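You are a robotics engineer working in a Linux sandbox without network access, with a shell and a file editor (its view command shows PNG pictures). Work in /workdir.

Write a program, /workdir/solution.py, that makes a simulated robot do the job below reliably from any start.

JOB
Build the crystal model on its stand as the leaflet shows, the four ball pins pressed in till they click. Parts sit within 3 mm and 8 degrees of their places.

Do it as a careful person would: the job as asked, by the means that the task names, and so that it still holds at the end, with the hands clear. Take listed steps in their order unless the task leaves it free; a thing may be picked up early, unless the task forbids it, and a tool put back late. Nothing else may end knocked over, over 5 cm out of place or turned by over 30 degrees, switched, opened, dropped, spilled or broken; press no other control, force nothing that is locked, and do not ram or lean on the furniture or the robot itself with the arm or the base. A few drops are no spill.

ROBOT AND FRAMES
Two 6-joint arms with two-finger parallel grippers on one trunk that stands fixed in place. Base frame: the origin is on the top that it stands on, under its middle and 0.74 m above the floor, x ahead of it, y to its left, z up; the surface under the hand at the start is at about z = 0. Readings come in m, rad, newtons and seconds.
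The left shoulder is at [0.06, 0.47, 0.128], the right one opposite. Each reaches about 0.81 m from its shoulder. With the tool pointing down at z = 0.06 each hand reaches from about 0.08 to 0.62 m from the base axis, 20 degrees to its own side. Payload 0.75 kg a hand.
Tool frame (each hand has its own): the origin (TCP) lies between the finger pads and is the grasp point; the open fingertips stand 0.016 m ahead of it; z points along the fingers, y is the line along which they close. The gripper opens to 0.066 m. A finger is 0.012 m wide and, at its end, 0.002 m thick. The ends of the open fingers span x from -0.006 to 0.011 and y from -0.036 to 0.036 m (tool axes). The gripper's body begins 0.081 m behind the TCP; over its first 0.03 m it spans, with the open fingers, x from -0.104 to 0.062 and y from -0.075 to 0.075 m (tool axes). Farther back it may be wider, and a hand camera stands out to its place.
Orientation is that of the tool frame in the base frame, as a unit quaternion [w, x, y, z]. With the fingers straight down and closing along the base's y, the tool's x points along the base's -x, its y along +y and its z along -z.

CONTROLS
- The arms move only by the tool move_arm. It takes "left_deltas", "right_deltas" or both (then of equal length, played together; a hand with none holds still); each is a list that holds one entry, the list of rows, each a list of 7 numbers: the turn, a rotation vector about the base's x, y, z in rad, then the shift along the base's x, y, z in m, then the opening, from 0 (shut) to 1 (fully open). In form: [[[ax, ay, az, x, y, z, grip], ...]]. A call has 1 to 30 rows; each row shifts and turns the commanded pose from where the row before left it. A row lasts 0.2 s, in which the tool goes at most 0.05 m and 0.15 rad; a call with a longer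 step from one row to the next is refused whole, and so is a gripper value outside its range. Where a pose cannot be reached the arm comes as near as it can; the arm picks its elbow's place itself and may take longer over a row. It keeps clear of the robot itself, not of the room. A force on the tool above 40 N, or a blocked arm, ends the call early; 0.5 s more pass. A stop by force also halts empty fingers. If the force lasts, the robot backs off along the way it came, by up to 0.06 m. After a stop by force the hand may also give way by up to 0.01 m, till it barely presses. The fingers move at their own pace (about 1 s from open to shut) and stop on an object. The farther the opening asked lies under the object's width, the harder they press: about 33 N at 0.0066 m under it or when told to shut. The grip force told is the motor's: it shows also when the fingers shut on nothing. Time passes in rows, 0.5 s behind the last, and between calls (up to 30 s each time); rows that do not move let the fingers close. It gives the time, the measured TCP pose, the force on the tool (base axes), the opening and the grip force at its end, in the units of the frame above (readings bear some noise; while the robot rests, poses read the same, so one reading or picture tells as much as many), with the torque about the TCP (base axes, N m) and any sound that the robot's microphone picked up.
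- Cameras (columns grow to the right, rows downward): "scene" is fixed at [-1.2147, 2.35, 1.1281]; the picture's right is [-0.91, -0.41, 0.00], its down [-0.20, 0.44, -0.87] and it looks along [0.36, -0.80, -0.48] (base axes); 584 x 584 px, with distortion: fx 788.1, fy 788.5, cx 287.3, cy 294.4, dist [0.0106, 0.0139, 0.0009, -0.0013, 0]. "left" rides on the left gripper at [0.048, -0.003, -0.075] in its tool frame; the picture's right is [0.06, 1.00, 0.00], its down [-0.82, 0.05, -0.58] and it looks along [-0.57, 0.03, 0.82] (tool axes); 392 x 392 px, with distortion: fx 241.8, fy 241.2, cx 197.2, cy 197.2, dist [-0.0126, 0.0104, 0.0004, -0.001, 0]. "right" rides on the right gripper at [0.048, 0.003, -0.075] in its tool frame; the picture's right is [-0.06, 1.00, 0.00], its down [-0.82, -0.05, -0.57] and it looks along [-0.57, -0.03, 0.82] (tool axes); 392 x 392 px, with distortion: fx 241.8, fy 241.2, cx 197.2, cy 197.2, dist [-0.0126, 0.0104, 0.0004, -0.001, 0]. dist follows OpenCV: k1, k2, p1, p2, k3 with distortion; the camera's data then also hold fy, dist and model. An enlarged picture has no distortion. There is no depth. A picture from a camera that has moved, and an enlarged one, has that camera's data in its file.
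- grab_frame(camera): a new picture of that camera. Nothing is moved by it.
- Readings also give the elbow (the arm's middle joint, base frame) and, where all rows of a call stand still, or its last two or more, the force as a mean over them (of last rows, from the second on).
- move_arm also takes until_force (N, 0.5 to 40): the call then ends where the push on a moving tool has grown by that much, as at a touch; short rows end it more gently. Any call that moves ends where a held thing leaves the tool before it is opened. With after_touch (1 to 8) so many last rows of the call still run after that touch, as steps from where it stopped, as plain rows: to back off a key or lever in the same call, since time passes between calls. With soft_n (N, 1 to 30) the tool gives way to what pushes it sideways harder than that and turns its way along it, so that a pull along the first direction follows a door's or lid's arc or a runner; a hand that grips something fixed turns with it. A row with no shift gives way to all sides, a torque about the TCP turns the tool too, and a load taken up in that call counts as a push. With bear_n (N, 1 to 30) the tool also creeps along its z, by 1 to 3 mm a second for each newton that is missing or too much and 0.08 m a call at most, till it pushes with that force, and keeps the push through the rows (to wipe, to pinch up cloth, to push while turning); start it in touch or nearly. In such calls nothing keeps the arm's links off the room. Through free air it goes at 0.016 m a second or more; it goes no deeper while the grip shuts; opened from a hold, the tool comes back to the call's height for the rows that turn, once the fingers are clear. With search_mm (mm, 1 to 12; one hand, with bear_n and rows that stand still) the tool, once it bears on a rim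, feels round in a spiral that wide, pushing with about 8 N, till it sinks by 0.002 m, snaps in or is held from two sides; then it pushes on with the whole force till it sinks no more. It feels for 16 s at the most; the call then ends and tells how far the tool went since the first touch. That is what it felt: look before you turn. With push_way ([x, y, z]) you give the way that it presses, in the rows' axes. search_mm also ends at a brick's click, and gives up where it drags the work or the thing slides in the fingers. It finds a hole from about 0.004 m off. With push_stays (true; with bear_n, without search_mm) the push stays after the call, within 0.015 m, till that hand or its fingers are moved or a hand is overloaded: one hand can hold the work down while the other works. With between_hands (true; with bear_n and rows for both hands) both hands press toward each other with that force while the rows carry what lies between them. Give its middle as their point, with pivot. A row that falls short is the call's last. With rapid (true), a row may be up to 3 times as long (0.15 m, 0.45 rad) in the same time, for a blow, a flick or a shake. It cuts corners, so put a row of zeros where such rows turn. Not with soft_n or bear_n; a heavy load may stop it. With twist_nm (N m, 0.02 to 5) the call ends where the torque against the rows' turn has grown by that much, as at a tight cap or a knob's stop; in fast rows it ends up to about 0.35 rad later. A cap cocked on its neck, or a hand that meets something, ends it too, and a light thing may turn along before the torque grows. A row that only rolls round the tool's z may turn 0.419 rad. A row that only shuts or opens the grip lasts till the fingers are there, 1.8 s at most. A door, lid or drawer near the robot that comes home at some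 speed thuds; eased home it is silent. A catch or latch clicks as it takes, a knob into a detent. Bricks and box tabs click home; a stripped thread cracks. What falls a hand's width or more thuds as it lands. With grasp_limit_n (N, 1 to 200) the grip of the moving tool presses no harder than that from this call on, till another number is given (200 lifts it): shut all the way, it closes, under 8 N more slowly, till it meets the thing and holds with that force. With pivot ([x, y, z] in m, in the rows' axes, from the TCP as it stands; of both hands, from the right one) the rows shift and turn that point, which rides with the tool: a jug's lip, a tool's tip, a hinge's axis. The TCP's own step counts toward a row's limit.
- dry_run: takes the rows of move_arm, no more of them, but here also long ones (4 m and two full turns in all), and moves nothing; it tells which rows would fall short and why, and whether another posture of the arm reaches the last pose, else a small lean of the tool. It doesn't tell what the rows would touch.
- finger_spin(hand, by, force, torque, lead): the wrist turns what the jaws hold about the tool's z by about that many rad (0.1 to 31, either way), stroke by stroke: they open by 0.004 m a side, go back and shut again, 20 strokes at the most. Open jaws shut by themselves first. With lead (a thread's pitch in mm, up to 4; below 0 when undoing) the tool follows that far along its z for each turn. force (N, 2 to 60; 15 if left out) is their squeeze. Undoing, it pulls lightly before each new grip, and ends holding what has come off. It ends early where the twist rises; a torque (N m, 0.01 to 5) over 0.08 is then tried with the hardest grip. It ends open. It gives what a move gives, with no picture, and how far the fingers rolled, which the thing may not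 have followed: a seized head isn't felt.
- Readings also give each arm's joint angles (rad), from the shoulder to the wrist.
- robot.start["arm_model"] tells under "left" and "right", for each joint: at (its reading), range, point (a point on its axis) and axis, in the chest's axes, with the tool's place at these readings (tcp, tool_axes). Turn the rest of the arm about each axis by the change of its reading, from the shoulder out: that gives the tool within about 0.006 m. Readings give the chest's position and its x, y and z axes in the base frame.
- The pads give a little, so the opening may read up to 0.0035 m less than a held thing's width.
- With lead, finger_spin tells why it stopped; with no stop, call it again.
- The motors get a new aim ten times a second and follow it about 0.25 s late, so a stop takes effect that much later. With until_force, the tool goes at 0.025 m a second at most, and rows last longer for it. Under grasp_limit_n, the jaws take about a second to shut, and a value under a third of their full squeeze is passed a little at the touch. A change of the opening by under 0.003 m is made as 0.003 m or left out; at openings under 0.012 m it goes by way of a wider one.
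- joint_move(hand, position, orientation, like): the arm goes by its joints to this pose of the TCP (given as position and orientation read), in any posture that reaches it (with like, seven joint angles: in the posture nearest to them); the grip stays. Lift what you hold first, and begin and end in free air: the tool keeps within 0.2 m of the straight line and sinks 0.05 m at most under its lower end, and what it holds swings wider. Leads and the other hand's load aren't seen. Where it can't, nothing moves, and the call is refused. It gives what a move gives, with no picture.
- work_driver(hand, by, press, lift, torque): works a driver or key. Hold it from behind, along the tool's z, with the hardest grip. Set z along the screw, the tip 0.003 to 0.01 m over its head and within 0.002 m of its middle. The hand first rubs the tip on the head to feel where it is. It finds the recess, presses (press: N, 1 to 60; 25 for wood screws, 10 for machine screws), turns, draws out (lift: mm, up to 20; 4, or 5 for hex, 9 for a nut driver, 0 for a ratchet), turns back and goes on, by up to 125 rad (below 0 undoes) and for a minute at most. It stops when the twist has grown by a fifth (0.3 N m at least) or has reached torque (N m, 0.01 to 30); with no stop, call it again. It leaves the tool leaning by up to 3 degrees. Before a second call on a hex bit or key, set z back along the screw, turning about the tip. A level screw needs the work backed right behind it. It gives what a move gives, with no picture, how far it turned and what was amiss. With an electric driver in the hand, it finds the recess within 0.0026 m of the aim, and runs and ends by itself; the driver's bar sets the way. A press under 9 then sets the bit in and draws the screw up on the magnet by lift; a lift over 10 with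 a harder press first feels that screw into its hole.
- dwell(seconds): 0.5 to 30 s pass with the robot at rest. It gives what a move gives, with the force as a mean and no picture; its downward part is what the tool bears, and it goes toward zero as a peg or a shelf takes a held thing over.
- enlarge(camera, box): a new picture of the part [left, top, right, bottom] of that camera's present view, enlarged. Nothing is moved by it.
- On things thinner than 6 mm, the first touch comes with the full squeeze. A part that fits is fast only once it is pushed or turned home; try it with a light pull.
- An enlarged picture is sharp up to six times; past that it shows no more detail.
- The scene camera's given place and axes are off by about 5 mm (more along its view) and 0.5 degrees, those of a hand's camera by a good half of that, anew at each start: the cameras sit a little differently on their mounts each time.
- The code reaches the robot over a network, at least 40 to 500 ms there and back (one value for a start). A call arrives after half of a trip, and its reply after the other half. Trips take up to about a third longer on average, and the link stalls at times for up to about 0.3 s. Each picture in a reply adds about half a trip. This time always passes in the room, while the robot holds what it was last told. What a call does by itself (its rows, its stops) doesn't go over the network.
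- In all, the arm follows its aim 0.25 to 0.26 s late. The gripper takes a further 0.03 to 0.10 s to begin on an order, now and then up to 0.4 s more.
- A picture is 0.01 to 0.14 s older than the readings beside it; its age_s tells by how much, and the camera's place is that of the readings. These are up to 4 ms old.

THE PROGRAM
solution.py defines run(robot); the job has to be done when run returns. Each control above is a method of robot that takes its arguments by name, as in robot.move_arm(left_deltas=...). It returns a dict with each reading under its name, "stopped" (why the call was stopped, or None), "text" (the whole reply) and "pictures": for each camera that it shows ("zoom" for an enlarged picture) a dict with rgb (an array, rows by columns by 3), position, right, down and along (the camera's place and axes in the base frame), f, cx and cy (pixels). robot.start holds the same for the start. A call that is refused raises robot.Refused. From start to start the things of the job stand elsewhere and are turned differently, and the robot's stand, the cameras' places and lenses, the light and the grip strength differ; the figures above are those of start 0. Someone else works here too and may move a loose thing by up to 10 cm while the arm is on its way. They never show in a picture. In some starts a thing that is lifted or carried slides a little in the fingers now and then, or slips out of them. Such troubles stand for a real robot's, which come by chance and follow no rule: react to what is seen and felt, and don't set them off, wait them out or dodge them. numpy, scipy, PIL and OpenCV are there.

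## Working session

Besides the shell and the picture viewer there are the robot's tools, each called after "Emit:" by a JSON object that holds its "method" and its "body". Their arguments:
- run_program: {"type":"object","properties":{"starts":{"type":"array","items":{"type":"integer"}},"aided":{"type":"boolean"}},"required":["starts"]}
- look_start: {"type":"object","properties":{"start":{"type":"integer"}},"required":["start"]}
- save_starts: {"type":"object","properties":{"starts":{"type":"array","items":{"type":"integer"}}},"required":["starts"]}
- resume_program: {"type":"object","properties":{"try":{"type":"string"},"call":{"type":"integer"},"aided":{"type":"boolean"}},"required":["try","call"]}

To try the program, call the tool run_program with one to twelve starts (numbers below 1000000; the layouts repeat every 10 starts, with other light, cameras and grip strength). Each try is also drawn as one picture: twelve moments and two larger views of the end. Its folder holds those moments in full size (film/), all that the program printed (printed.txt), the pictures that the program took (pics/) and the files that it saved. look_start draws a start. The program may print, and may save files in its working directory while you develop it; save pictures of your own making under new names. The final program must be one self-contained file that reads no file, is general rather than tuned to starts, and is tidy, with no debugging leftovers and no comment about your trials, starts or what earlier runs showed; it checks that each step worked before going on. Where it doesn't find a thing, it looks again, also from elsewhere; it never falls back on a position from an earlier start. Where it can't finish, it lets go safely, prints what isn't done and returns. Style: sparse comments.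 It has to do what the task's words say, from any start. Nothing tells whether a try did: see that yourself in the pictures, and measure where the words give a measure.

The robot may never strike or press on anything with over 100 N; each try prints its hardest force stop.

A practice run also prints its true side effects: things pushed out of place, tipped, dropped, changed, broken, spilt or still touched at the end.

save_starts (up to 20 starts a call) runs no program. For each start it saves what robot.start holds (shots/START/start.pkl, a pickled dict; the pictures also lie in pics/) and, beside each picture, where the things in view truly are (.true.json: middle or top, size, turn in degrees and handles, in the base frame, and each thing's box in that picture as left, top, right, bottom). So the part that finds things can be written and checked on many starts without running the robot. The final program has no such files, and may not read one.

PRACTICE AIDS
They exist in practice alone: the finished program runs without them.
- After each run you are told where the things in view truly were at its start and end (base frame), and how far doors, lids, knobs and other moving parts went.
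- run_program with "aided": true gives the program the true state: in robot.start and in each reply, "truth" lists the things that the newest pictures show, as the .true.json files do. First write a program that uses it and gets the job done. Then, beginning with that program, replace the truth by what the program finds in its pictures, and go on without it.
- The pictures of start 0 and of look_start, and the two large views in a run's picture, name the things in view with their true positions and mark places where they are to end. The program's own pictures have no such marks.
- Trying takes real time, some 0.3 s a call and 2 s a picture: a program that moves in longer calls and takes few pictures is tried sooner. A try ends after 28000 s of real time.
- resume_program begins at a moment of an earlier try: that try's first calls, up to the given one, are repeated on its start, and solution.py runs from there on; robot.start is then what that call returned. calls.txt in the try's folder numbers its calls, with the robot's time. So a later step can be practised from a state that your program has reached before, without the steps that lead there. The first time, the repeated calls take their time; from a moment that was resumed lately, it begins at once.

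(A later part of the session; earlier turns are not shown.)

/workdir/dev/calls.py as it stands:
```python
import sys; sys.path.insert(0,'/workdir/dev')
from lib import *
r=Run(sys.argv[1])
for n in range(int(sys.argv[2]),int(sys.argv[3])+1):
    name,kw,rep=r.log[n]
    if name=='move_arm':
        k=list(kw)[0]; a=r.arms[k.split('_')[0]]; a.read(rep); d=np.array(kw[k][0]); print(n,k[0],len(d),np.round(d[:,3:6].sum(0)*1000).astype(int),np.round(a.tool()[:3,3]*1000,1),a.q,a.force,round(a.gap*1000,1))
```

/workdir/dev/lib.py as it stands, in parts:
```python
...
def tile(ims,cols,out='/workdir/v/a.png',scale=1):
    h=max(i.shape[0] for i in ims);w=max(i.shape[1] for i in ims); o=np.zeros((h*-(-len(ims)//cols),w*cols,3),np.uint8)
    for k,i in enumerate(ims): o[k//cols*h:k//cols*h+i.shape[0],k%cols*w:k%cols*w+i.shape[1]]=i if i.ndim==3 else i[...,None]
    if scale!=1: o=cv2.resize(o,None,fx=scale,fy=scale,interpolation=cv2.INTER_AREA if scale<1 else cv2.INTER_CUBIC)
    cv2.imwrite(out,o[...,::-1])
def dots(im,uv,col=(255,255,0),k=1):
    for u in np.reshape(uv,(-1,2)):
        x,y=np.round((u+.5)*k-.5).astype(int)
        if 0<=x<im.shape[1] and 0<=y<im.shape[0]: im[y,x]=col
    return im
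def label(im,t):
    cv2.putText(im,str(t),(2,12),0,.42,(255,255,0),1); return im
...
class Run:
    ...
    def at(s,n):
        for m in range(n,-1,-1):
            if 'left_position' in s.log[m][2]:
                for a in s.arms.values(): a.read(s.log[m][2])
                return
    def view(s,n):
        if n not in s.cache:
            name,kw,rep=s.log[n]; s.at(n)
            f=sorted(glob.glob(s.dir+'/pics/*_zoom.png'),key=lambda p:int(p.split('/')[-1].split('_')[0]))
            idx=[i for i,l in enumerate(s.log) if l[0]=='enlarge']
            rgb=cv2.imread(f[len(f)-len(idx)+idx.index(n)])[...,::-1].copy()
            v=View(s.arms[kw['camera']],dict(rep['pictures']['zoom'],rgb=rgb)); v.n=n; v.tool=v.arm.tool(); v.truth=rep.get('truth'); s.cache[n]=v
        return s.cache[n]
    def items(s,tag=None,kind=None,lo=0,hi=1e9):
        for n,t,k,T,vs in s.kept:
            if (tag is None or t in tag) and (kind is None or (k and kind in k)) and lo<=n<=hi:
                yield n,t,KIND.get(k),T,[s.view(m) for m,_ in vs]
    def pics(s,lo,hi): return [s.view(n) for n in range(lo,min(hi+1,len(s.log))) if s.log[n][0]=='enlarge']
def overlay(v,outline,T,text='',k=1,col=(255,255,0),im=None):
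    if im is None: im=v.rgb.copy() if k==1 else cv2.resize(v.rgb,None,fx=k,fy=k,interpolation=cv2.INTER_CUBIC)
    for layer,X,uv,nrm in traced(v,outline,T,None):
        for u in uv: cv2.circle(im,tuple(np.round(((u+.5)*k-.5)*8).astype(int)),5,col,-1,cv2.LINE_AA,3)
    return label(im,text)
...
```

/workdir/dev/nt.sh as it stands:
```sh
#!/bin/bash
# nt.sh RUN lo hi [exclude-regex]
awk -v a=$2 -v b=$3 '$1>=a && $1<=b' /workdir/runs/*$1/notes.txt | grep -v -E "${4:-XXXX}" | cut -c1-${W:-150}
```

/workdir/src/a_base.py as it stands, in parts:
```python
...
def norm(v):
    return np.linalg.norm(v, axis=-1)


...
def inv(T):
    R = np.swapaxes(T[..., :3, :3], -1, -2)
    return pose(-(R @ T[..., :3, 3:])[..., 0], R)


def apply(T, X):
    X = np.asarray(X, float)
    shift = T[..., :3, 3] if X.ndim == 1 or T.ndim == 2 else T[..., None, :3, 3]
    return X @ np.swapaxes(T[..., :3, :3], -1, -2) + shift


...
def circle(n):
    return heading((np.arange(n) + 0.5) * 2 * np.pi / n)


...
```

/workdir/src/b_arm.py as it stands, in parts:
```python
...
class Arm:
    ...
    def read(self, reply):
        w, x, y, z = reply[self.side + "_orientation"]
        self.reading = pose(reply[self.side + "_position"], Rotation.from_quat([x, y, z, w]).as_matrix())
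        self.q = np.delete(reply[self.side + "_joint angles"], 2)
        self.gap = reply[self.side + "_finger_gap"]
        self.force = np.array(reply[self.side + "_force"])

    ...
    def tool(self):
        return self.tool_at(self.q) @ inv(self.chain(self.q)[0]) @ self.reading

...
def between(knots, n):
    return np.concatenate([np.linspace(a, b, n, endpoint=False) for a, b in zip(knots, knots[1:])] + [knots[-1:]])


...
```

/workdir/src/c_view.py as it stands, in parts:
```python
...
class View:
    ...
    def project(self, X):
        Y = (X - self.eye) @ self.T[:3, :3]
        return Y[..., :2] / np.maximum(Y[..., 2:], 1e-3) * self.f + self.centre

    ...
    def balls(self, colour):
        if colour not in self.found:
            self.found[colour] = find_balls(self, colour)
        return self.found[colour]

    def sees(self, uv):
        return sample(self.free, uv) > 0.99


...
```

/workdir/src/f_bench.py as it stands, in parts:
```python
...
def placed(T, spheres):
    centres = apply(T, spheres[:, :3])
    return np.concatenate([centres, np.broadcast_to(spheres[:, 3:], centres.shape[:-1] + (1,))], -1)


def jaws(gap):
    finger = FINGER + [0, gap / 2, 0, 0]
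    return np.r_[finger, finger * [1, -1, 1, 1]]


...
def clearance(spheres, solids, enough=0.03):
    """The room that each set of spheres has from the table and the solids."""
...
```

View /workdir/v/a.png

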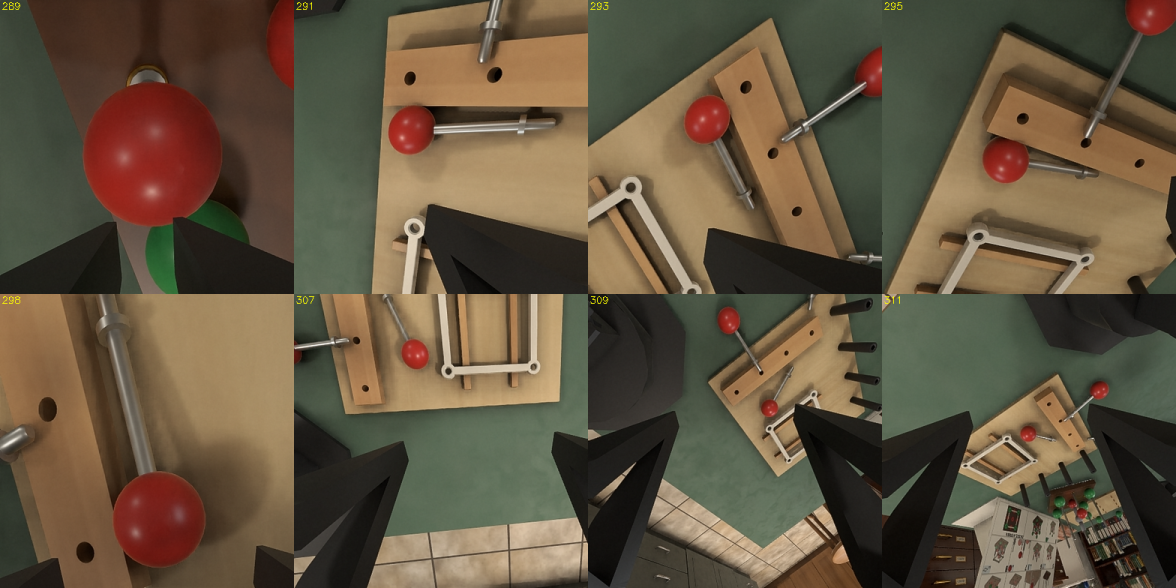

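```bash
cd /workdir && python3 - <<'E'
import sys; sys.path.insert(0,'dev')
from lib import *
r=Run('015_start65')
rack=[s for s in r.state['fixtures'] if abs(s[1][1]-0.089)<1e-6][0]; print(rack)
a=r.arms['right']
for n in (299,300,303):
    r.at(n); X=placed(a.tool(),jaws(0.048)); L=apply(inv(rack[0]),X[:,:3]); j=np.argsort(X[:,2]-X[:,3])[:6]
    print(n,a.tool()[:3,3]*1000,clearance(X,[rack])*1000); print(np.c_[L[j],X[j,3]]*1000)
ims=[]
for n in (291,293,295,298):
    v=r.view(n); im=cv2.resize(v.rgb,None,fx=1.4,fy=1.4)
    for z in (0.009,0.0255):
        C=np.array([[-1,-1],[1,-1],[1,1],[-1,1],[-1,-1]])*rack[1][:2]
        P=between(list(np.c_[C,[z]*5]),40); dots(im,v.project(apply(rack[0],P)),(255,255,0) if z>0.01 else (0,255,255),1.4)
    ims.append(im)
tile(ims,2)
E
```

```text
(array([[ 1.  ,  0.01,  0.  ,  0.2 ],
       [-0.01,  1.  ,  0.  , -0.29],
       [ 0.  ,  0.  ,  1.  ,  0.  ],
       [ 0.  ,  0.  ,  0.  ,  1.  ]]), array([0.01, 0.09, 0.03]), 0.0)
299 [ 231.85 -371.35   43.05] 11.549813336559668
[[ 53.66 -80.88  19.79   1.06]
 [ 55.04 -76.74  21.2    1.06]
 [ 56.42 -72.61  22.61   1.06]
 [ 55.21 -83.38  23.31   1.65]
 [ 56.81 -78.61  24.94   1.65]
 [ 58.4  -73.84  26.57   1.65]]
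300 [ 230.72 -367.65   35.31] 3.6326818323336867
[[ 52.68 -77.11  12.18   1.06]
 [ 54.05 -72.99  13.62   1.06]
 [ 55.43 -68.87  15.06   1.06]
 [ 54.2  -79.64  15.7    1.65]
 [ 55.79 -74.88  17.37   1.65]
 [ 57.38 -70.11  19.03   1.65]]
303 [ 230.81 -367.41   35.02] 3.31586937138624
[[ 52.8  -76.85  11.92   1.06]
 [ 54.17 -72.73  13.37   1.06]
 [ 55.55 -68.61  14.82   1.06]
 [ 54.32 -79.38  15.44   1.65]
 [ 55.9  -74.62  17.11   1.65]
 [ 57.49 -69.86  18.79   1.65]]
```

View /workdir/v/a.png

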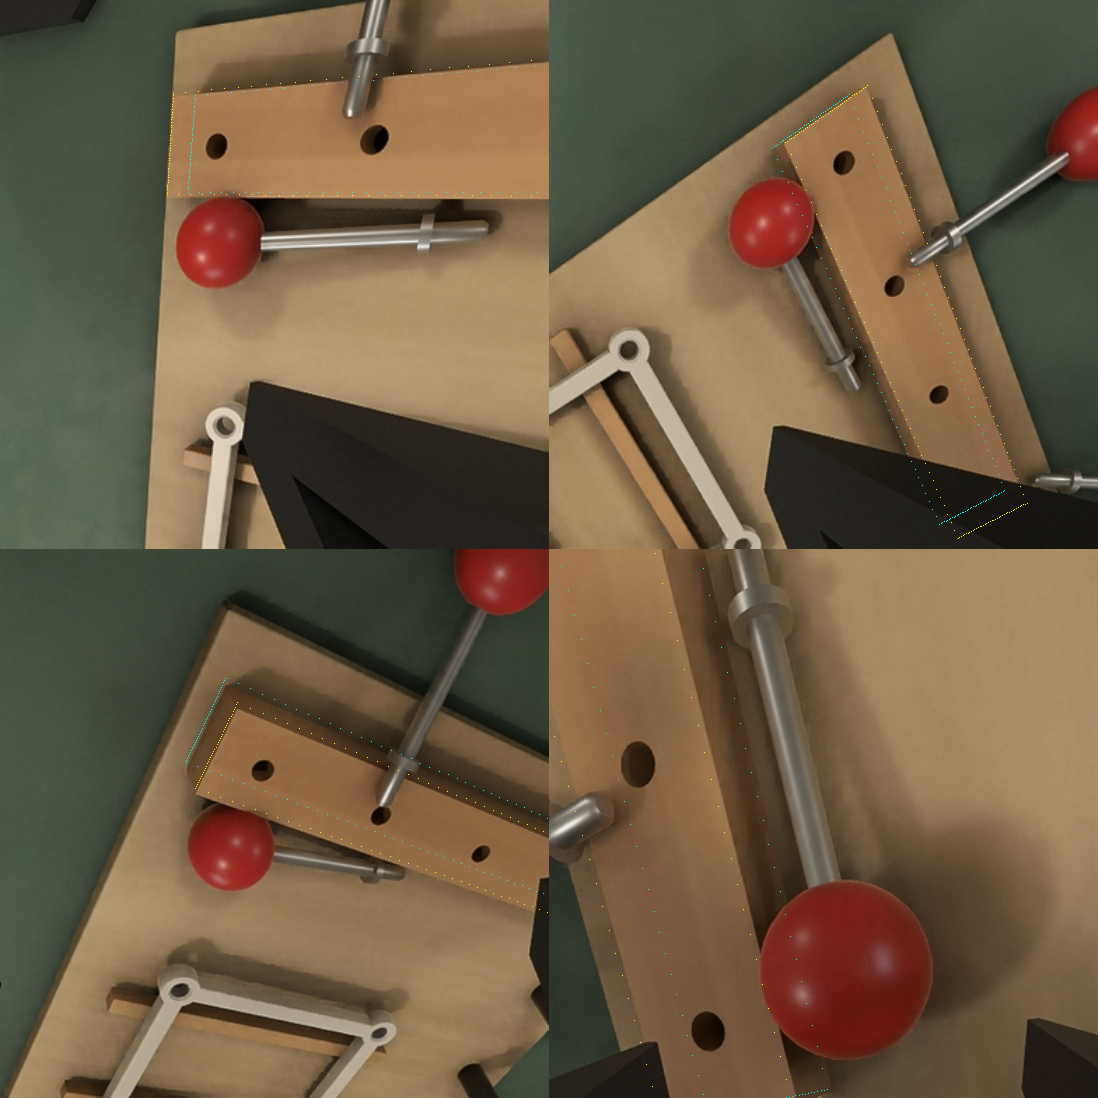

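```bash
cd /workdir && cat src/c_xkit.py | sed -n 1,125p; python3 - <<'E'
import sys; sys.path.insert(0,'dev')
from lib import *
rows=[]
for s in (61,62,64,65,66,67):
    r=Run(f'015_start{s}')
    for l in open(r.dir+'/notes.txt'):
        if 'last look' in l:
            n=int(l.split()[0]); side=r.log[n][1]['camera']
            if n+2<len(r.log) and r.log[n+2][0]=='move_arm' and r.log[n+1][0]=='move_arm' and 'out of reach' not in r.log[n+1][2]['text']:
                a=r.arms[side]; r.at(n+1); f=a.force; g=a.gap; r.at(n+2); d=a.force-f
                rows.append((s,n,-d@a.tool()[:3,2],d[2],norm(d),(a.gap-g)*1000))
rows=np.array(rows); print(len(rows),np.percentile(rows[:,2:],[1,10,50,90,99],axis=0)); print(rows[np.argsort(-rows[:,2])[:6]])
E
```

```text
# ---------------------------------------------------------------- the kit

CORNERS = circle(4) * 0.05 * np.sqrt(2)
SOCKETS = heading(np.arange(4) * np.pi / 2) * 0.05
CENTRE = np.zeros((1, 3))
RODS = np.r_[CORNERS, CENTRE]
TRAY_TOP, DECK, SOCKET_TOP, ROD_TOP = 0.009, 0.024, 0.0265, 0.151


def beaded(a, b, radius, spacing):
    n = int(norm(np.subtract(b, a)) / spacing) + 2
    return np.c_[np.linspace(a, b, n), np.full(n, radius)]


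class Kind:
    """A sort of part: a ball, a stem or both, reaching down to its foot."""
    flips = True

    def __init__(self, name, layer, count, foot, ball=0.0, stem=0.0):
        self.name, self.layer, self.count, self.foot, self.ball, self.stem = name, layer, count, foot, ball, stem
        self.width = 2 * (stem or ball)

    def spheres(self):
        reach = (self.foot - 0.6 * self.stem) * UP
        stem = beaded(-reach, reach * self.flips, self.stem, 0.005) if self.stem else NOTHING
        return np.r_[[[0, 0, 0, self.ball]], stem]


class Bead(Kind):
    def marks(self):
        """The edges that tell its axis, for an eye on the side of +x and +z."""
        return [ring("dark", self.foot * UP, 0.00466, 18), ring("dark", (self.foot - 0.00135) * UP, 0.0035, 14)]

    def outline(self, eye):
        side = np.sign(eye[2])
        marks = self.marks() if side * unit(eye - side * self.foot * UP)[2] > 0.35 else []
        return [limb(self.layer, eye, self.ball, 0.88)] + turned(marks, toward(eye, side * UP))


class Sleeve(Kind):
    def outline(self, eye):
        lines = flanks("any", eye, self.stem, -self.foot, self.foot, 24) + ends("any", eye, self.stem, self.foot)
        end = np.sign(eye[2]) * UP
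        if unit(eye - self.foot * end) @ end > 0.4:
            lines.append(ring("dark", (self.foot - 0.0006) * end, 0.0035, 16))
        if self.ball:
            lines = [shown(line, eye, np.array([[0, 0, 0, 1.05 * self.ball]])) for line in lines]
            lines.append(shown(limb(self.layer, eye, self.ball, n=40), eye, self.spheres()[1:] * [1, 1, 1, 1.15]))
        return lines


class Pin(Kind):
    flips = False

    def marks(self):
        top, bottom, tip, eye = -0.0606, -0.0637, -0.0766, heading(0)
        return [ring("any", top * UP, 0.0055, 20, keep=lambda out: out @ eye > -0.75),
                ring("any", bottom * UP, 0.0055, 20, keep=lambda out: out @ eye > 0),
                ring("any", tip * UP, self.stem, 12, keep=lambda out: out @ eye > 0),
                *flanks("any", eye, self.stem, top + 0.007, -0.018, 8),
                *flanks("any", eye, self.stem, tip + 0.001, tip + 0.006, 3)]

    def outline(self, eye):
        ball = np.array([[0, 0, 0, 1.05 * self.ball]])
        return [limb("red", eye, self.ball, 0.95)] + [shown(line, eye, ball) for line in turned(self.marks(), toward(eye, UP))]


class Frame(Kind):
    def spheres(self):
        bars = [beaded(a, b, 0.005, 0.006) for a, b in zip(CORNERS, np.roll(CORNERS, 1, 0))]
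        return np.concatenate([np.c_[CORNERS, [0.008] * 4], *bars])

    def outline(self, eye):
        lines, up = [], np.sign(eye[2]) * UP
        for middle in SOCKETS:
            along = 0.75 * np.cross(UP, middle)
            for out in unit([middle, -middle]):
                edge = middle + self.stem * out
                edge = edge - 0.0034 * up * np.sign(out @ (eye - edge))
                lines.append(line("white", edge - along, edge + along, out, 14))
        for c in CORNERS:
            lines += [ring("white", c + 0.0037 * up, 0.008, 28, lambda out: (out @ c > 0) & (out @ (eye - c) < 0)),
                      ring("white", c - 0.0037 * up, 0.008, 28, lambda out: (out @ c > 0.02) & (out @ (eye - c) > 0)),
                      ring("dark", c + self.foot * up, 0.005, 10)]
        return lines


GREEN = Bead("green bead", "green", 8, 0.016, ball=0.017)
RED = Bead("red bead", "red", 2, 0.0137, ball=0.015)
SPINDLE = Sleeve("grey spindle", "grey", 1, 0.0363, ball=0.012, stem=0.0065)
TUBE = Sleeve("black tube", "dark", 4, 0.03, stem=0.007)
PIN = Pin("ball pin", "red", 4, 0.078, ball=0.015, stem=0.00287)
PIN.width = 0.03
FRAME = Frame("white frame", "white", 1, 0.004, stem=0.004)
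KINDS = GREEN, RED, SPINDLE, TUBE, PIN, FRAME
RADIUS = {"green": GREEN.ball, "red": RED.ball}
STEPS = [(RED, CENTRE, 0.04), (SPINDLE, CENTRE, 0.09), (GREEN, CORNERS, 0.04), (PIN, SOCKETS, 0.09),
         (TUBE, CORNERS, 0.086), (RED, CENTRE, 0.14), (FRAME, CENTRE, 0.12), (GREEN, CORNERS, 0.14)]


def deck_outline(eye):
    sockets = [ring("brass", c + SOCKET_TOP * UP, 0.00617, keep=lambda out: out @ unit(eye - c) < 0.12)
               for c in np.r_[SOCKETS, CENTRE]]
    return sockets + slab("wood", eye, 0.075, 0.075, DECK)


def stand_outline(eye):
    return deck_outline(eye) + [ring("light", c + 0.15 * UP, 0.0029) for c in RODS]


def tray_outline(eye):
    return slab("warm", eye, 0.1352, 0.1252, TRAY_TOP)


def leaflet_outline(eye):
    left, up, foot = np.array([0, 0.206, 0]), np.array([0.064, 0, 0.2]), 0.004 * UP
    sides = [line("white", foot + side, foot + side + up, unit(side)) for side in (left, -left)]
    return sides + [line("white", foot - 0.95 * left, foot + 0.95 * left, -unit(up), 32)]


def plate_outline(eye):
    return [line("grey", *apply(flat(0, 0, yaw), [[0.1024, -0.03, 0.012], [0.1024, 0.03, 0.012]]), heading(yaw), 8)
            for yaw in np.arange(8) * np.pi / 4 if heading(yaw) @ eye > 0]
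122 [[-2.14 -3.44  0.36 -0.28]
 [-1.06 -1.3   0.65  0.  ]
 [ 0.09  0.1   1.67  0.  ]
 [ 0.92  1.29  5.35  0.  ]
 [ 3.37  3.75 15.24  0.  ]]
[[ 65.   298.    11.59  10.5   12.2   -1.  ]
 [ 64.   137.     3.66   3.9   10.1    0.  ]
 [ 66.   728.     2.28   2.3    3.94  -0.2 ]
 [ 67.   534.     1.73   1.3    2.14   0.  ]
 [ 62.   393.     1.65   0.8    2.97   0.  ]
 [ 64.   262.     1.38   1.2    1.39   0.  ]]
```

```bash
cd /workdir && for a in "65 232 241" "65 478 486" "66 677 683" "66 705 711" "67 262 290"; do set -- $a; echo "-- $a"; W=150 dev/nt.sh 015_start$1 $2 $3 "red ball|CALL|held axis"; done; python3 dev/calls.py 015_start65 238 240;  python3 dev/calls.py 015_start66 681 683; python3 dev/calls.py 015_start67 286 289
```

```text
-- 65 232 241
234 seated 0.922 64 [ 0. 0. 0. 0.26 -0.05 0.33]
234 ==== ball pin 4
239 inspect ball pin [ 108.72 -156.42 15.11] [-0.81 0.58 -0.05] 0.966
239 shaft [-0.81 0.58 0.03] 0.277
239 plan right 5.23 4.03 lean 45.3 [-0.66 -0.39 -0.65] [3. 0. 9.] 0.048 [0.36 0.02 0.09] 0
240 HALT there is no clear way
240 ==== ball pin 4
-- 65 478 486
479 seated 0.964 55 [-0. -0. 0. 0.18 -1.08 0.45]
479 ==== ball pin 1
484 inspect ball pin [ 108.34 -155.86 15.63] [-0.81 0.58 0.03] 0.992
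484 shaft [-0.81 0.58 0.03] 0.293
484 plan right 5.02 3.82 lean 45.3 [-0.66 -0.39 -0.65] [3. 0. 9.] 0.048 [0.36 0.02 0.09] 0
485 HALT there is no clear way
485 ==== ball pin 1
-- 66 677 683
677 stock {'green bead': 1, 'red bead': 1}
677 ==== ball pin 3
681 inspect ball pin [ -17.54 -172.1 15.04] [-0.59 0.8 0.13] 0.93
681 shaft [-0.58 0.78 0.25] 0.265
681 plan left 3.99 3.47 lean 45.3 [-0.51 -0.2 -0.84] [3. 0. 9.] 0.048 [ 0.22 -0.05 0.09] 0
683 HALT there is no clear way
683 ==== ball pin 3
-- 66 705 711
707 inspect ball pin [ -18.09 -172.36 14.14] [-0.58 0.78 0.25] 0.702
707 shaft [-0.59 0.8 0.13] 0.17
707 bore [0.62 0.78 0.07] 0.209 0.56
709 inspect ball pin [ -17.9 -172.09 14.78] [-0.58 0.78 0.25] 0.736
709 shaft [-0.59 0.8 0.15] 0.246
709 plan left 4.01 3.29 lean 45.3 [-0.59 -0.2 -0.78] [3. 0. 9.] 0.048 [ 0.22 -0.05 0.09] 0
711 HALT there is no clear way
711 ==== ball pin 3
-- 67 262 290
262 hold False [-0. -0. -0. -0.07 0.22 0.38]
264 put down [ 0.08 -0.09 0.04] [ 2.54 0.31 -4.65 0.15 0.36 0.24] [1.6 3.8 5.7]
266 ==== ball pin 4
270 inspect ball pin [ 85.28 -90.49 40.88] [-0.16 0.85 0.5 ] 0.0172
270 HALT a part has gone from its place
270 ==== ball pin 4
276 stock {}
276 ==== ball pin 4
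280 inspect ball pin [ 93.8 -97.28 16.12] [-0.11 0.99 0.13] 0.716
280 shaft [-0.11 0.98 0.15] 0.308
280 plan left 4.53 3.22 lean 19.5 [-0.85 0.4 -0.34] [3. 0. 9.] 0.048 [0.04 0.11 0.01] 0
284 last look 1 [ 0. -0. -0. -0.17 -0.33 -1.62]
287 gripped 27.6 [-0.06 -0.18 3.63 -0.93 -0.81 -0.26] [-1.2 8.6 2. ]
289 hold False [ 0. 0. -0. -0.44 0.14 1.26]
289 HALT there is no clear way
289 ==== ball pin 4
290 hold False [-0. 0. 0. 0.03 -0. -0.04]
238 r 13 [-104  107    8] [  99.3 -121.3  223.4] [1.38 0.03 1.56 0.16 1.61 1.84] [ -0.9 -11.7  -7.2] 65.9
240 r 2 [0 0 0] [  99.2 -121.4  223.3] [1.38 0.03 1.56 0.15 1.61 1.85] [-0.9 -5.4 -1.7] 48.1
682 r 21 [ 299 -372   79] [ 360.2 -469.9  278.6] [-0.02 -0.24  1.67 -0.01  1.69  0.01] [10.2 -0.2  3.4] 65.8
683 l 2 [0 0 0] [360.  470.2 284.5] [-0.03 -0.15  1.55  0.08  1.81  0.13] [ 7.8 -0.6  2.1] 48.1
286 l 7 [ -4   0 -14] [ 97.2 -92.7  23.9] [1.41 0.7  1.22 0.31 1.03 2.54] [0.1 2.5 2.8] 48.0
287 l 2 [0 0 0] [ 95.5 -93.5  22.7] [1.42 0.71 1.22 0.31 1.03 2.55] [-1.2  8.6  2. ] 27.6
288 l 9 [ 3 -2 60] [ 95.6 -92.   56.7] [1.42 0.67 1.18 0.3  1.12 2.58] [-0.3  1.1 -7.2] 27.6
```

```bash
cd /workdir && python3 - <<'E'
import sys; sys.path.insert(0,'dev')
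from lib import *
ims=[]
for s in (61,62,64,65,66,67):
    r=Run(f'015_start{s}'); L=open(r.dir+'/notes.txt').read().split('\n'); last=-9
    for i,l in enumerate(L):
        if 'hold False' in l:
            n=int(l.split()[0])
            if n-last>25:
                for _,t,kd,T,vs in r.items('hold',None,n,n): ims.append(overlay(vs[0],kd.outline,T,f'{s}@{n} '+L[i-1][4:30]))
            last=n
print(len(ims)); tile(ims[:20],5,scale=0.62)
E
```

```text
17
```

View /workdir/v/a.png

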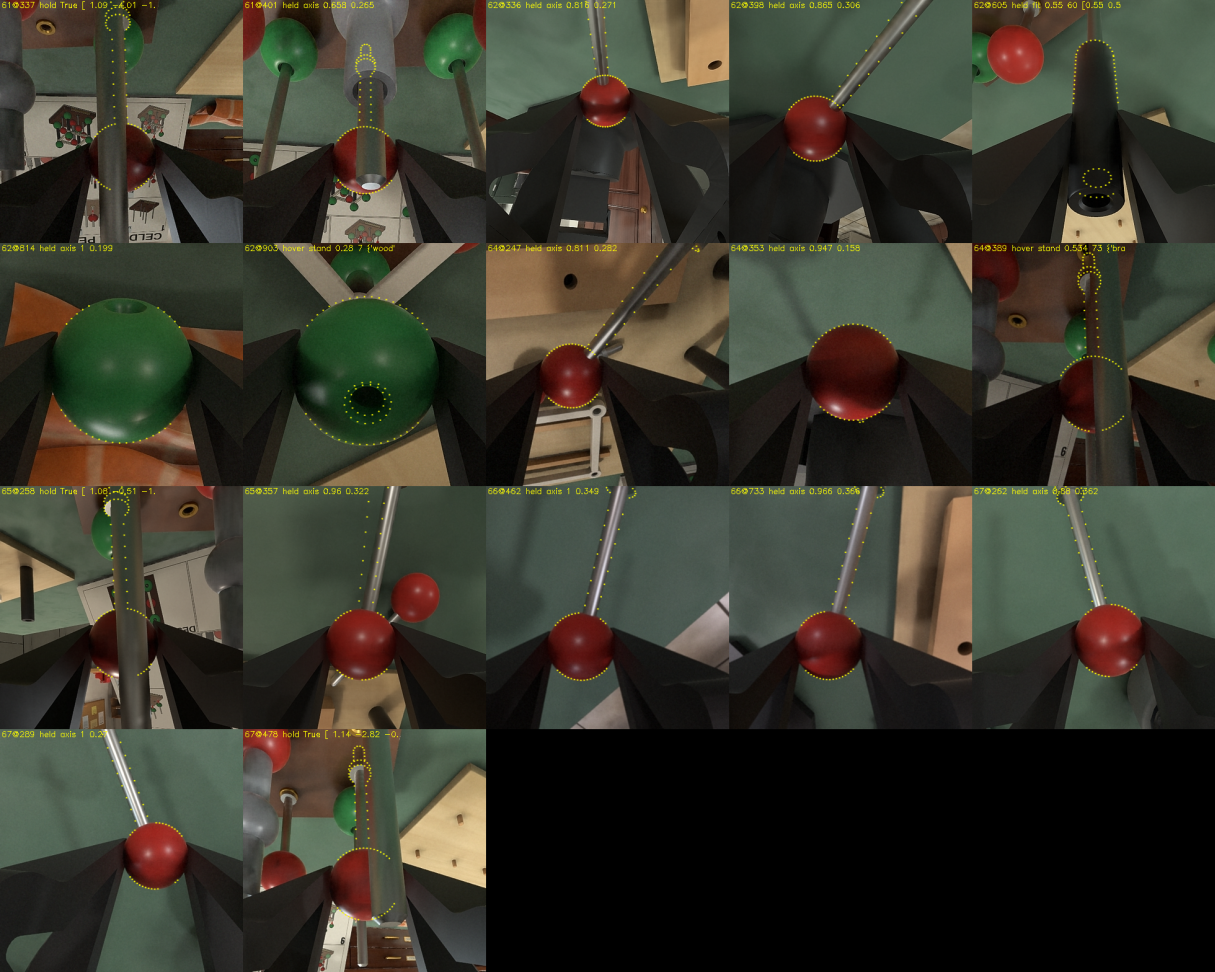

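```bash
cd /workdir && W=160 dev/nt.sh 015_start65 60 110 "red ball|CALL|held axis" | grep -E "stock|align"; W=160 dev/nt.sh 015_start65 772 800 "red ball|CALL|held axis"; python3 - <<'E'
import sys; sys.path.insert(0,'dev')
from lib import *
r=Run('015_start65')
ims=[overlay(v,stand_outline,r.state['stand'],v.n) for v in r.pics(779,791)][:8]
X=np.array([0.339,0.305,0.026])
V=[v for v in r.pics(0,60) if v.arm.side=='left' and v.sees(v.project(X))]
print([(v.n,[(np.round(v.project(v.eye+v.T[:3,:3]@a)),round(0.017/np.sin(h),3)) for a,h in v.balls('green') if norm(v.project(v.eye+v.T[:3,:3]@a)-v.project(X))<25]) for v in V])
for v in V[:4]:
    im=v.rgb.copy(); cv2.circle(im,tuple(v.project(X).astype(int)),20,(255,255,0)); ims.append(label(im,v.n))
tile(ims,4,scale=0.75)
E
```

```text
82 align [ 2.08 -5.91 -8.94]
82 stock {'green bead': 1, 'black tube': 4, 'ball pin': 4, 'white frame': 1}
82 stock {'green bead': 1}
774 hold True [-1.54 3.8 -0.38 -0.29 -0.3 -0.07]
776 hold True [ 16.54 -25.35 4.13 0.15 -0.04 -0.51]
776 entered [[ -0.47 0.09 -10.71]] [-0.1 0.4 3. ]
777 down 0 [ 3.73 8.9 -2.61 0.78 -0.78 -0.85] [ 8.3 -13.9 3.2]
780 seated 0.859 64 [ 0. 0. 0. 0.42 -0.97 0.25]
780 ==== green bead 1
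783 stand 0.293 123 {'brass': 2, 'wood': 28, 'light': 6} [ 7.31 12.55 2.37 -10.92 6.24 0.17]
785 stand 0.667 39 {'brass': 6, 'wood': 12, 'light': 8} [-2.56 4.04 1.83 -0.07 -0.52 -0.17]
788 stand 0.193 119 {'brass': 1, 'wood': 3, 'light': 19} [ 5.16 8.08 40.01 10.23 -8.23 1.52]
791 stand 0.484 62 {'brass': 7, 'wood': 6, 'light': 17} [ 0.29 4.47 -2.71 0.03 0.28 0.92]
791 HALT the stand was not found
791 ==== green bead 1
794 stand 0.179 156 {'brass': 0, 'wood': 7, 'light': 21} [ -2.74 -1.73 -771.19 16.63 -26.43 -2.24]
797 stand 0.333 81 {'brass': 3, 'wood': 13, 'light': 11} [ -2.57 -3.8 -13.76 -33.4 16.94 2.53]
800 stand 0.436 55 {'brass': 6, 'wood': 18} [ -0.15 -9.99 13.58 -43.62 9.68 -5.89]
[(10, [(array([295., 117.]), np.float64(0.361))]), (12, [(array([177., 168.]), np.float64(0.35))]), (14, [(array([203., 165.]), np.float64(0.394))]), (18, [(array([258., 241.]), np.float64(0.399))]), (24, [(array([207., 147.]), np.float64(0.323))]), (26, [(array([185., 152.]), np.float64(0.376))])]
```

View /workdir/v/a.png

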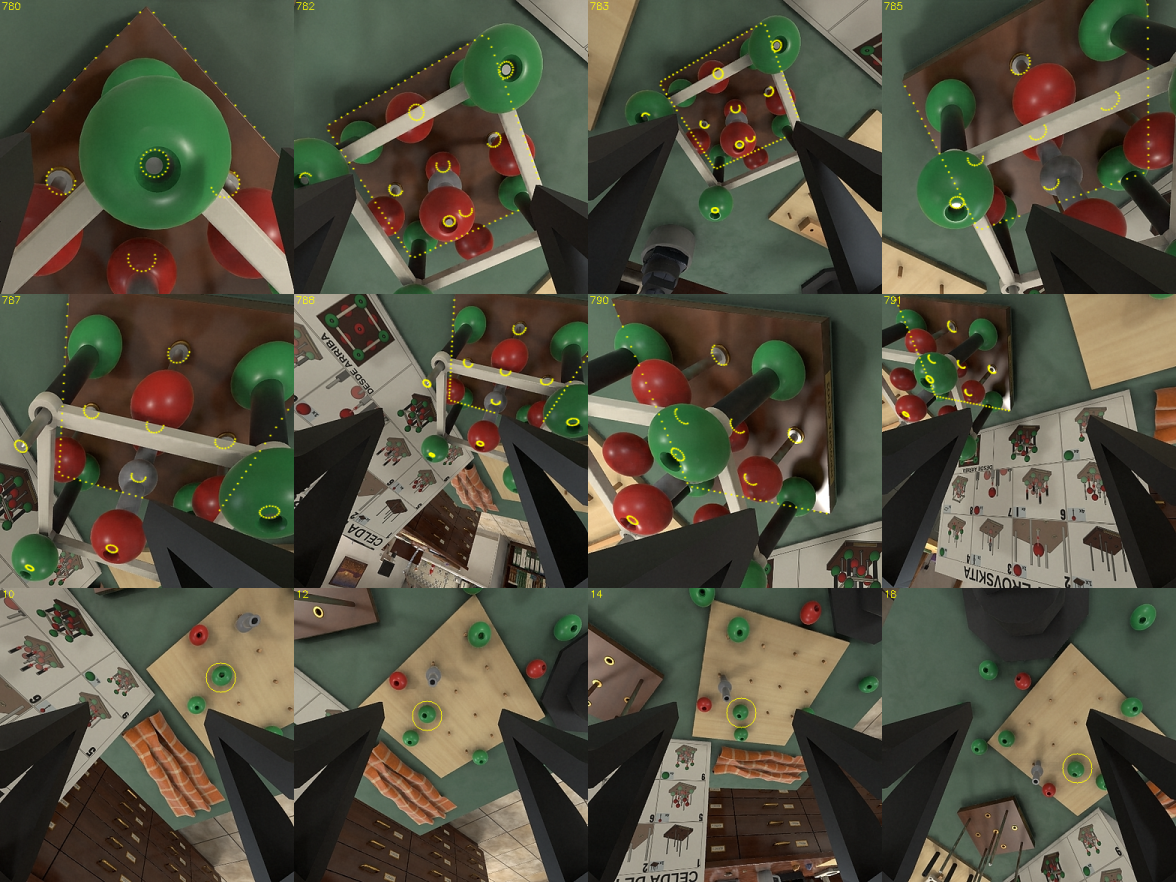

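```bash
cd /workdir && cat src/c_view.py src/c_wfit.py; cat dev/sub.py
```

```text
# ---------------------------------------------------------------- pictures

FINGER_HULL = np.array([[x, y, z] for z, xs, ys in ((0.018, (-0.004, 0.009), (-0.0015, 0.004)),
                                                    (-0.06, (-0.025, 0.031), (0.0, 0.023))) for x in xs for y in ys])


class View:
    """A picture of a hand camera, placed by its arm's calibration."""

    def __init__(self, arm, picture):
        self.arm, self.q, self.gap, self.rgb = arm, arm.q, arm.gap, picture["rgb"]
        self.f, self.centre = picture["f"], np.array([picture["cx"], picture["cy"]])
        self.reading = camera_pose(picture)
        self.layers, self.found = {}, {}
        self.place()
        self.free = np.ones(self.rgb.shape[:2], np.float32)
        for side in (-1, 1):
            self.hide(apply(arm.tool_at(self.q), (FINGER_HULL + [0, self.gap / 2, 0]) * [1, side, 1]))

    def place(self):
        self.T = self.arm.camera_at(self.q, self.reading)
        self.eye = self.T[:3, 3]

    def hide(self, X):
        cv2.fillConvexPoly(self.free, cv2.convexHull(self.project(X).clip(-3e4, 3e4).astype(np.int32)), 0)

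    def project(self, X):
        Y = (X - self.eye) @ self.T[:3, :3]
        return Y[..., :2] / np.maximum(Y[..., 2:], 1e-3) * self.f + self.centre

    def rays(self, uv):
        return unit(np.concatenate([(uv - self.centre) / self.f, np.ones_like(uv[..., :1])], -1))

    def layer(self, name, blur=0.7):
        """An image in which the named material stands out bright."""
        if (name, blur) not in self.layers:
            green, warm, light = shades(self.rgb, blur)
            layer = LAYERS[name](green - self.arm.cast[0], warm - self.arm.cast[1], light)
            self.layers[name, blur] = layer.astype(np.float32)
        return self.layers[name, blur]

    def edges(self, blur):
        """The direction of the edge at each pixel, faint or strong, as a vector of the doubled angle."""
        if ("edges", blur) not in self.layers:
            dy, dx = np.gradient(self.layer("any", blur), axis=(0, 1))
            power = np.sum(dx * dx + dy * dy, 2)
            scale = np.sqrt(power * (cv2.dilate(power, np.ones((3, 3))) + 4 * np.median(power))) + 1e-9
            self.layers["edges", blur] = np.dstack([np.sum(dx * dx - dy * dy, 2), np.sum(2 * dx * dy, 2)]) / scale[..., None]
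        return self.layers["edges", blur]

    def balls(self, colour):
        if colour not in self.found:
            self.found[colour] = find_balls(self, colour)
        return self.found[colour]

    def sees(self, uv):
        return sample(self.free, uv) > 0.99


BALL_LEVELS = {"green": 0.45, "red": 0.26}
LAYERS = {
    "any": lambda green, warm, light: np.dstack([0.6 * green, 0.3 * warm, 0.6 * light]),
    "green": lambda green, warm, light: green - 0.5 * np.maximum(warm, 0),
    "red": lambda green, warm, light: -green,
    "warm": lambda green, warm, light: warm,
    "light": lambda green, warm, light: light,
    "dark": lambda green, warm, light: -light,
    "wood": lambda green, warm, light: 0.5 * warm - green,
    "brass": lambda green, warm, light: green + 0.3 * warm + 0.3 * light,
    "grey": lambda green, warm, light: -np.hypot(green, 0.4 * np.maximum(warm, 0)).clip(0, 0.3),
    "white": lambda green, warm, light: 0.25 * light - np.hypot(green, 0.4 * np.maximum(warm, 0)).clip(0, 0.3),
}


def shades(rgb, blur):
    r, g, b = cv2.split(np.log(cv2.GaussianBlur(rgb.astype(np.float32), (0, 0), blur) + 8))
    return g - (r + b) / 2, r - b, (r + g + b) / 3


def colour_cast(views):
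    """How far the table's green is tinted in these pictures."""
    green, warm, _ = np.concatenate([np.reshape(shades(view.rgb[:140], 2), (3, -1)) for view in views], 1)
    count, greens, warms = np.histogram2d(green, warm, (28, 35), ((0.06, 0.34), (-0.3, 0.4)))
    i, j = np.unravel_index(ndimage.gaussian_filter(count, 1.5).argmax(), count.shape)
    return greens[i] - 0.175, warms[j] + 0.01


def sample(image, uv):
    points = uv.reshape(-1, 2).astype(np.float32)
    grid = np.pad(points, ((0, 1024 - len(points) % 1024), (0, 0))).reshape(-1, 1024, 2)
    values = cv2.remap(image, grid, None, cv2.INTER_LINEAR).reshape((-1,) + image.shape[2:])
    return values[:len(points)].reshape(uv.shape[:-1] + image.shape[2:])


def edge_steps(view, name, uv, normal, reach):
    """How far along each normal the layer falls off most steeply, and by how much."""
    s = np.arange(-np.ceil(reach) - 5.5, np.ceil(reach) + 5.6, 0.5)
    profile = sample(view.layer(name), uv[:, None] + s[:, None] * normal[:, None])
    fall = profile[:, :-6] - profile[:, 6:]
    fall = norm(fall) if name == "any" else fall
    shading = np.minimum(fall[:, :-14], fall[:, 14:]).clip(0)
    fall, s = fall[:, 7:-7] - shading, s[10:-10]
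    k = np.argmax(fall * np.exp(-0.5 * (s / reach) ** 2), 1)
    step, fall, window = s[k], fall[np.arange(len(k)), k], np.arange(-2.5, 2.6, 0.5)
    for _ in range(2):
        line = uv[:, None] + (step[:, None] + window)[..., None] * normal[:, None]
        colours = sample(view.rgb, line).astype(float)
        rise = np.sum(np.diff(colours, axis=1) * (colours[:, -1:] - colours[:, :1]), -1).clip(0) ** 2 + 1e-6
        step = step + rise @ (window[1:] - 0.25) / rise.sum(1)
    return step, fall * view.sees(line[:, 0]) * view.sees(line[:, -1])


def cone_through(rays):
    n = np.linalg.lstsq(rays, np.ones(len(rays)), rcond=None)[0]
    return unit(n), np.arccos(min(1 / norm(n), 1 - 1e-9))


def find_balls(view, colour):
    """Round things of a colour, each as its direction in the camera's frame and its angular radius."""
    level = BALL_LEVELS[colour]
    layer, rng, found = view.layer(colour), np.random.default_rng(0), []
    mask = cv2.morphologyEx((layer > level).astype(np.uint8), cv2.MORPH_OPEN, np.ones((3, 3)))
    for contour in cv2.findContours(mask, cv2.RETR_EXTERNAL, cv2.CHAIN_APPROX_NONE)[0]:
        rays = view.rays(contour[:, 0].astype(float))
        for _ in range(3):
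            if len(rays) < 0.1 * view.f:
                break
            a, b, c = rays[rng.integers(len(rays), size=(3, 200))]
            axes = unit(np.cross(b - a, c - a))
            axes *= np.sign(axes[:, 2:])
            halves = angle(axes, a)
            slack = (0.8 / view.f + 0.015 * halves)[:, None]
            miss = np.arccos(np.clip(axes @ rays.T, -1, 1)) - halves[:, None]
            best = np.argmax((np.abs(miss) < slack).sum(1) * (halves > 0.02) * (halves < 0.3))
            if not 0.02 < halves[best] < 0.3:
                break
            ball = refine_ball(view, colour, level, *cone_through(rays[np.abs(miss[best]) < slack[best]]))
            if ball and all(angle(ball[0], axis) > 0.5 * half for axis, half in found):
                found.append(ball)
            rays = rays[miss[best] > 2 * slack[best]]
    return found


def refine_ball(view, colour, level, axis, half):
    def rim(scale):
        directions = (circle(72) * np.sin(scale * half) + UP * np.cos(scale * half)) @ swing(UP, axis).T
        return directions[:, :2] / directions[:, 2:] * view.f + view.centre

    for _ in range(2):
        if not 0.015 < half < 0.35:
            return None
        uv, normal = rim(1), unit(rim(1.01) - rim(1))
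        step, fall = edge_steps(view, colour, uv, normal, 2 + 0.03 * half * view.f)
        rays = view.rays(uv + step[:, None] * normal)[fall > 0.05]
        for slack in (3, 1.5, 1):
            if len(rays) < 28:
                return None
            axis, half = cone_through(rays)
            rays = rays[np.abs(angle(rays, axis) - half) < slack * (0.6 / view.f + 0.006 * half)]
    inside = np.r_[rim(0.8), rim(0.5)]
    inside = inside[view.sees(inside)]
    return (axis, half) if len(inside) > 50 and np.mean(sample(view.layer(colour), inside) > 0.8 * level) > 0.6 else None


def top_view(views, name, z, low, high, cell=0.002):
    """The layer as seen on the level z, indexed by x and y; nan where no picture shows it."""
    x, y = np.meshgrid(np.arange(low[0], high[0], cell), np.arange(low[1], high[1], cell), indexing="ij")
    X, stack = np.stack([x, y, np.full_like(x, z)], -1), []
    for view in views:
        uv = view.project(X)
        stack.append(np.where(view.sees(uv), sample(view.layer(name), uv), np.inf))
    stack = np.sort(stack, 0)
    count = np.isfinite(stack).sum(0)
    return np.where(count > 0, np.take_along_axis(stack, (count // 2)[None], 0)[0], np.nan), X


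# ---------------------------------------------------------------- outlines
# An outline is a list of (layer, points, tangents, outward directions) in a thing's own frame.

def ring(layer, centre, radius, n=20, keep=None):
    out = circle(n) if keep is None else circle(n)[keep(circle(n))]
    return layer, centre + radius * out, np.cross(UP, out), out


def line(layer, a, b, out, n=16):
    return layer, np.linspace(a, b, n), np.tile(unit(np.subtract(b, a)), (n, 1)), np.tile(out, (n, 1))


def slab(layer, eye, a, b, z):
    """The top edges of a board, but for those whose side faces the eye squarely."""
    half, lines = np.array([a, b, 0]), []
    for out in heading(np.arange(4) * np.pi / 2):
        middle, along = out * half + z * UP, 0.95 * np.cross(UP, out) * half
        if out @ unit(eye - middle) < 0.15:
            lines.append(line(layer, middle - along, middle + along, out, 24))
    return lines


def flanks(layer, eye, radius, z0, z1, n=16):
    bearing, wide = np.arctan2(eye[1], eye[0]), np.arccos(min(radius / (norm(eye[:2]) + 1e-9), 1))
    sides = heading(bearing + np.array([-wide, wide])) if wide > 0.3 else []
    return [line(layer, radius * out + z0 * UP, radius * out + z1 * UP, out, n) for out in sides]


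def ends(layer, eye, radius, half):
    """The arcs of a cylinder's two ends that belong to its silhouette."""
    return [ring(layer, s * half * UP, radius, 28, keep=lambda out: (out @ eye > radius) != (s * eye[2] > half))
            for s in (-1, 1)]


def limb(layer, eye, radius, clear=1.0, n=64):
    tip = radius / norm(eye)
    out = (circle(n) * np.sqrt(max(1 - tip * tip, 0)) + tip * UP) @ swing(UP, eye).T
    out = out[np.abs(out[:, 2]) <= clear]
    return layer, radius * out, np.cross(unit(eye), out), out


def toward(eye, axis):
    """Orientations with these z axes whose x axes are turned to the eye."""
    side = unit(np.cross(axis, eye) + [0, 1e-9, 0])
    return np.stack([np.cross(side, axis), side, axis], -1)


def turned(lines, R):
    return [(line[0], *(values @ R.T for values in line[1:])) for line in lines]


def shown(line, eye, spheres):
    """The stretch of a line that is neither before nor behind these spheres."""
    ray, to = unit(line[1] - eye), spheres[:, :3] - eye
    keep = np.all(norm(to) ** 2 - (ray @ to.T) ** 2 > spheres[:, 3] ** 2, 1)
    return (line[0], *(values[keep] for values in line[1:]))


def traced(view, outline, T, solids):
    """The outline's points that this picture shows, with their pixels and outward normals."""
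    for layer, X, tangent, out in outline(apply(inv(T), view.eye)):
        uv, along, outward = (view.project(apply(T, X + 1e-4 * d)) for d in (0, tangent, out))
        normal = unit(along - uv)[:, ::-1] * [1, -1]
        normal *= np.sign(np.sum(normal * (outward - uv), 1))[:, None]
        X = apply(T, X)
        keep = view.sees(uv) & ~hidden(view.eye, X, solids)
        if keep.any():
            yield layer, X[keep], uv[keep], normal[keep]


def hidden(eye, X, solids):
    if solids is None or not len(solids) or not len(X):
        return np.zeros(len(X), bool)
    ray, to = unit(X - eye), solids[:, :3] - eye
    depth = ray @ to.T
    return np.any((norm(to) ** 2 - depth ** 2 < solids[:, 3] ** 2) & (depth > 0)
                  & (depth < norm(X - eye)[:, None] - 0.004), 1)


class Fit:
    """Moves an outline onto the edges in the pictures, starting from a pose known to within a spread."""

    def __init__(self, outline, T, views, spread, reach=0.004, solids=None, start=None):
        guess, prior = T, np.diag(1 / np.asarray(spread, float) ** 2)
        T = guess if start is None else start
        for scale in (1, 1, 0.6, 0.6, 0.35, 0.2, 0, 0):
            H, g, self.points, self.hits = np.zeros((6, 6)), np.zeros(6), 0, {}
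            for view in views:
                for layer, X, uv, normal in traced(view, outline, T, solids):
                    depth = (X - view.eye) @ view.T[:3, 2]
                    pixels = max(2.5, scale * reach * view.f / depth.mean(), 0.0004 * view.f / depth.mean())
                    step, fall = edge_steps(view, layer, uv, normal, pixels)
                    plane = np.c_[normal * view.f, -np.sum(normal * (uv - view.centre), 1)] @ view.T[:3, :3].T
                    J = np.c_[np.cross(X - T[:3, 3], plane), plane] / depth[:, None]
                    w = np.clip(fall / 0.08 - 0.3, 0, 1) / (1 + (step / (0.45 * pixels)) ** 2) ** 2
                    H += J.T @ (J * w[:, None]) / (0.5 * pixels) ** 2
                    g += J.T @ (w * step) / (0.5 * pixels) ** 2
                    self.points += len(X)
                    self.hits[layer] = self.hits.get(layer, 0) + int(np.sum(w > 0.25))
            T = nudged(T, np.linalg.solve(H + prior, g - prior @ offset(T, guess)))
        self.T, self.information = T, H
        self.support = sum(self.hits.values()) / max(self.points, 25)


def best_patch(image, X, weight, reach, yaws):
    """Where, and at which yaw, a pattern (+1 inside, -1 around it) fits a top view best."""
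    cell = X[1, 0, 0] - X[0, 0, 0]
    k = np.arange(-int(reach / cell), int(reach / cell) + 1) * cell
    grid = np.stack(np.meshgrid(k, k, indexing="ij"), -1)
    known, values = np.isfinite(image).astype(np.float32), np.nan_to_num(image).astype(np.float32)
    best = (-np.inf, None)
    for yaw in yaws:
        kernel, score, share = weight(*np.moveaxis(grid @ about(2, yaw)[:2, :2], -1, 0)), 0, 1
        for sign in (1, -1):
            part = (kernel * sign > 0).astype(np.float32)
            total, count = (cv2.filter2D(a, -1, part / part.sum(), borderType=cv2.BORDER_CONSTANT)
                            for a in (values, known))
            score, share = score + sign * total / np.maximum(count, 0.05), np.minimum(share, count)
        score = score * np.sqrt(share.clip(0)) * (share > 0.2)
        i, j = np.unravel_index(score.argmax(), score.shape)
        if score[i, j] > best[0]:
            best = (score[i, j], flat(*X[i, j, :2], yaw))
    return best[1]


def rectangle(a, b, band=0.01):
    def weight(x, y):
        d = np.maximum(np.abs(x) - a, np.abs(y) - b)
        return -np.sign(d) * (np.abs(d) < band)
    return weight, np.hypot(a + band, b + band)
def sub(f,*pairs):
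    s=open('/workdir/src/'+f).read()
    for a,b in pairs:
        assert a in s,(f,a); s=s.replace(a,b)
    open('/workdir/src/'+f,'w').write(s)
def cut(f,a,b,new):
    s=open('/workdir/src/'+f).read(); i=s.index(a); j=s.index(b,i+1) if b else len(s)
    open('/workdir/src/'+f,'w').write(s[:i]+new+s[j:])
```

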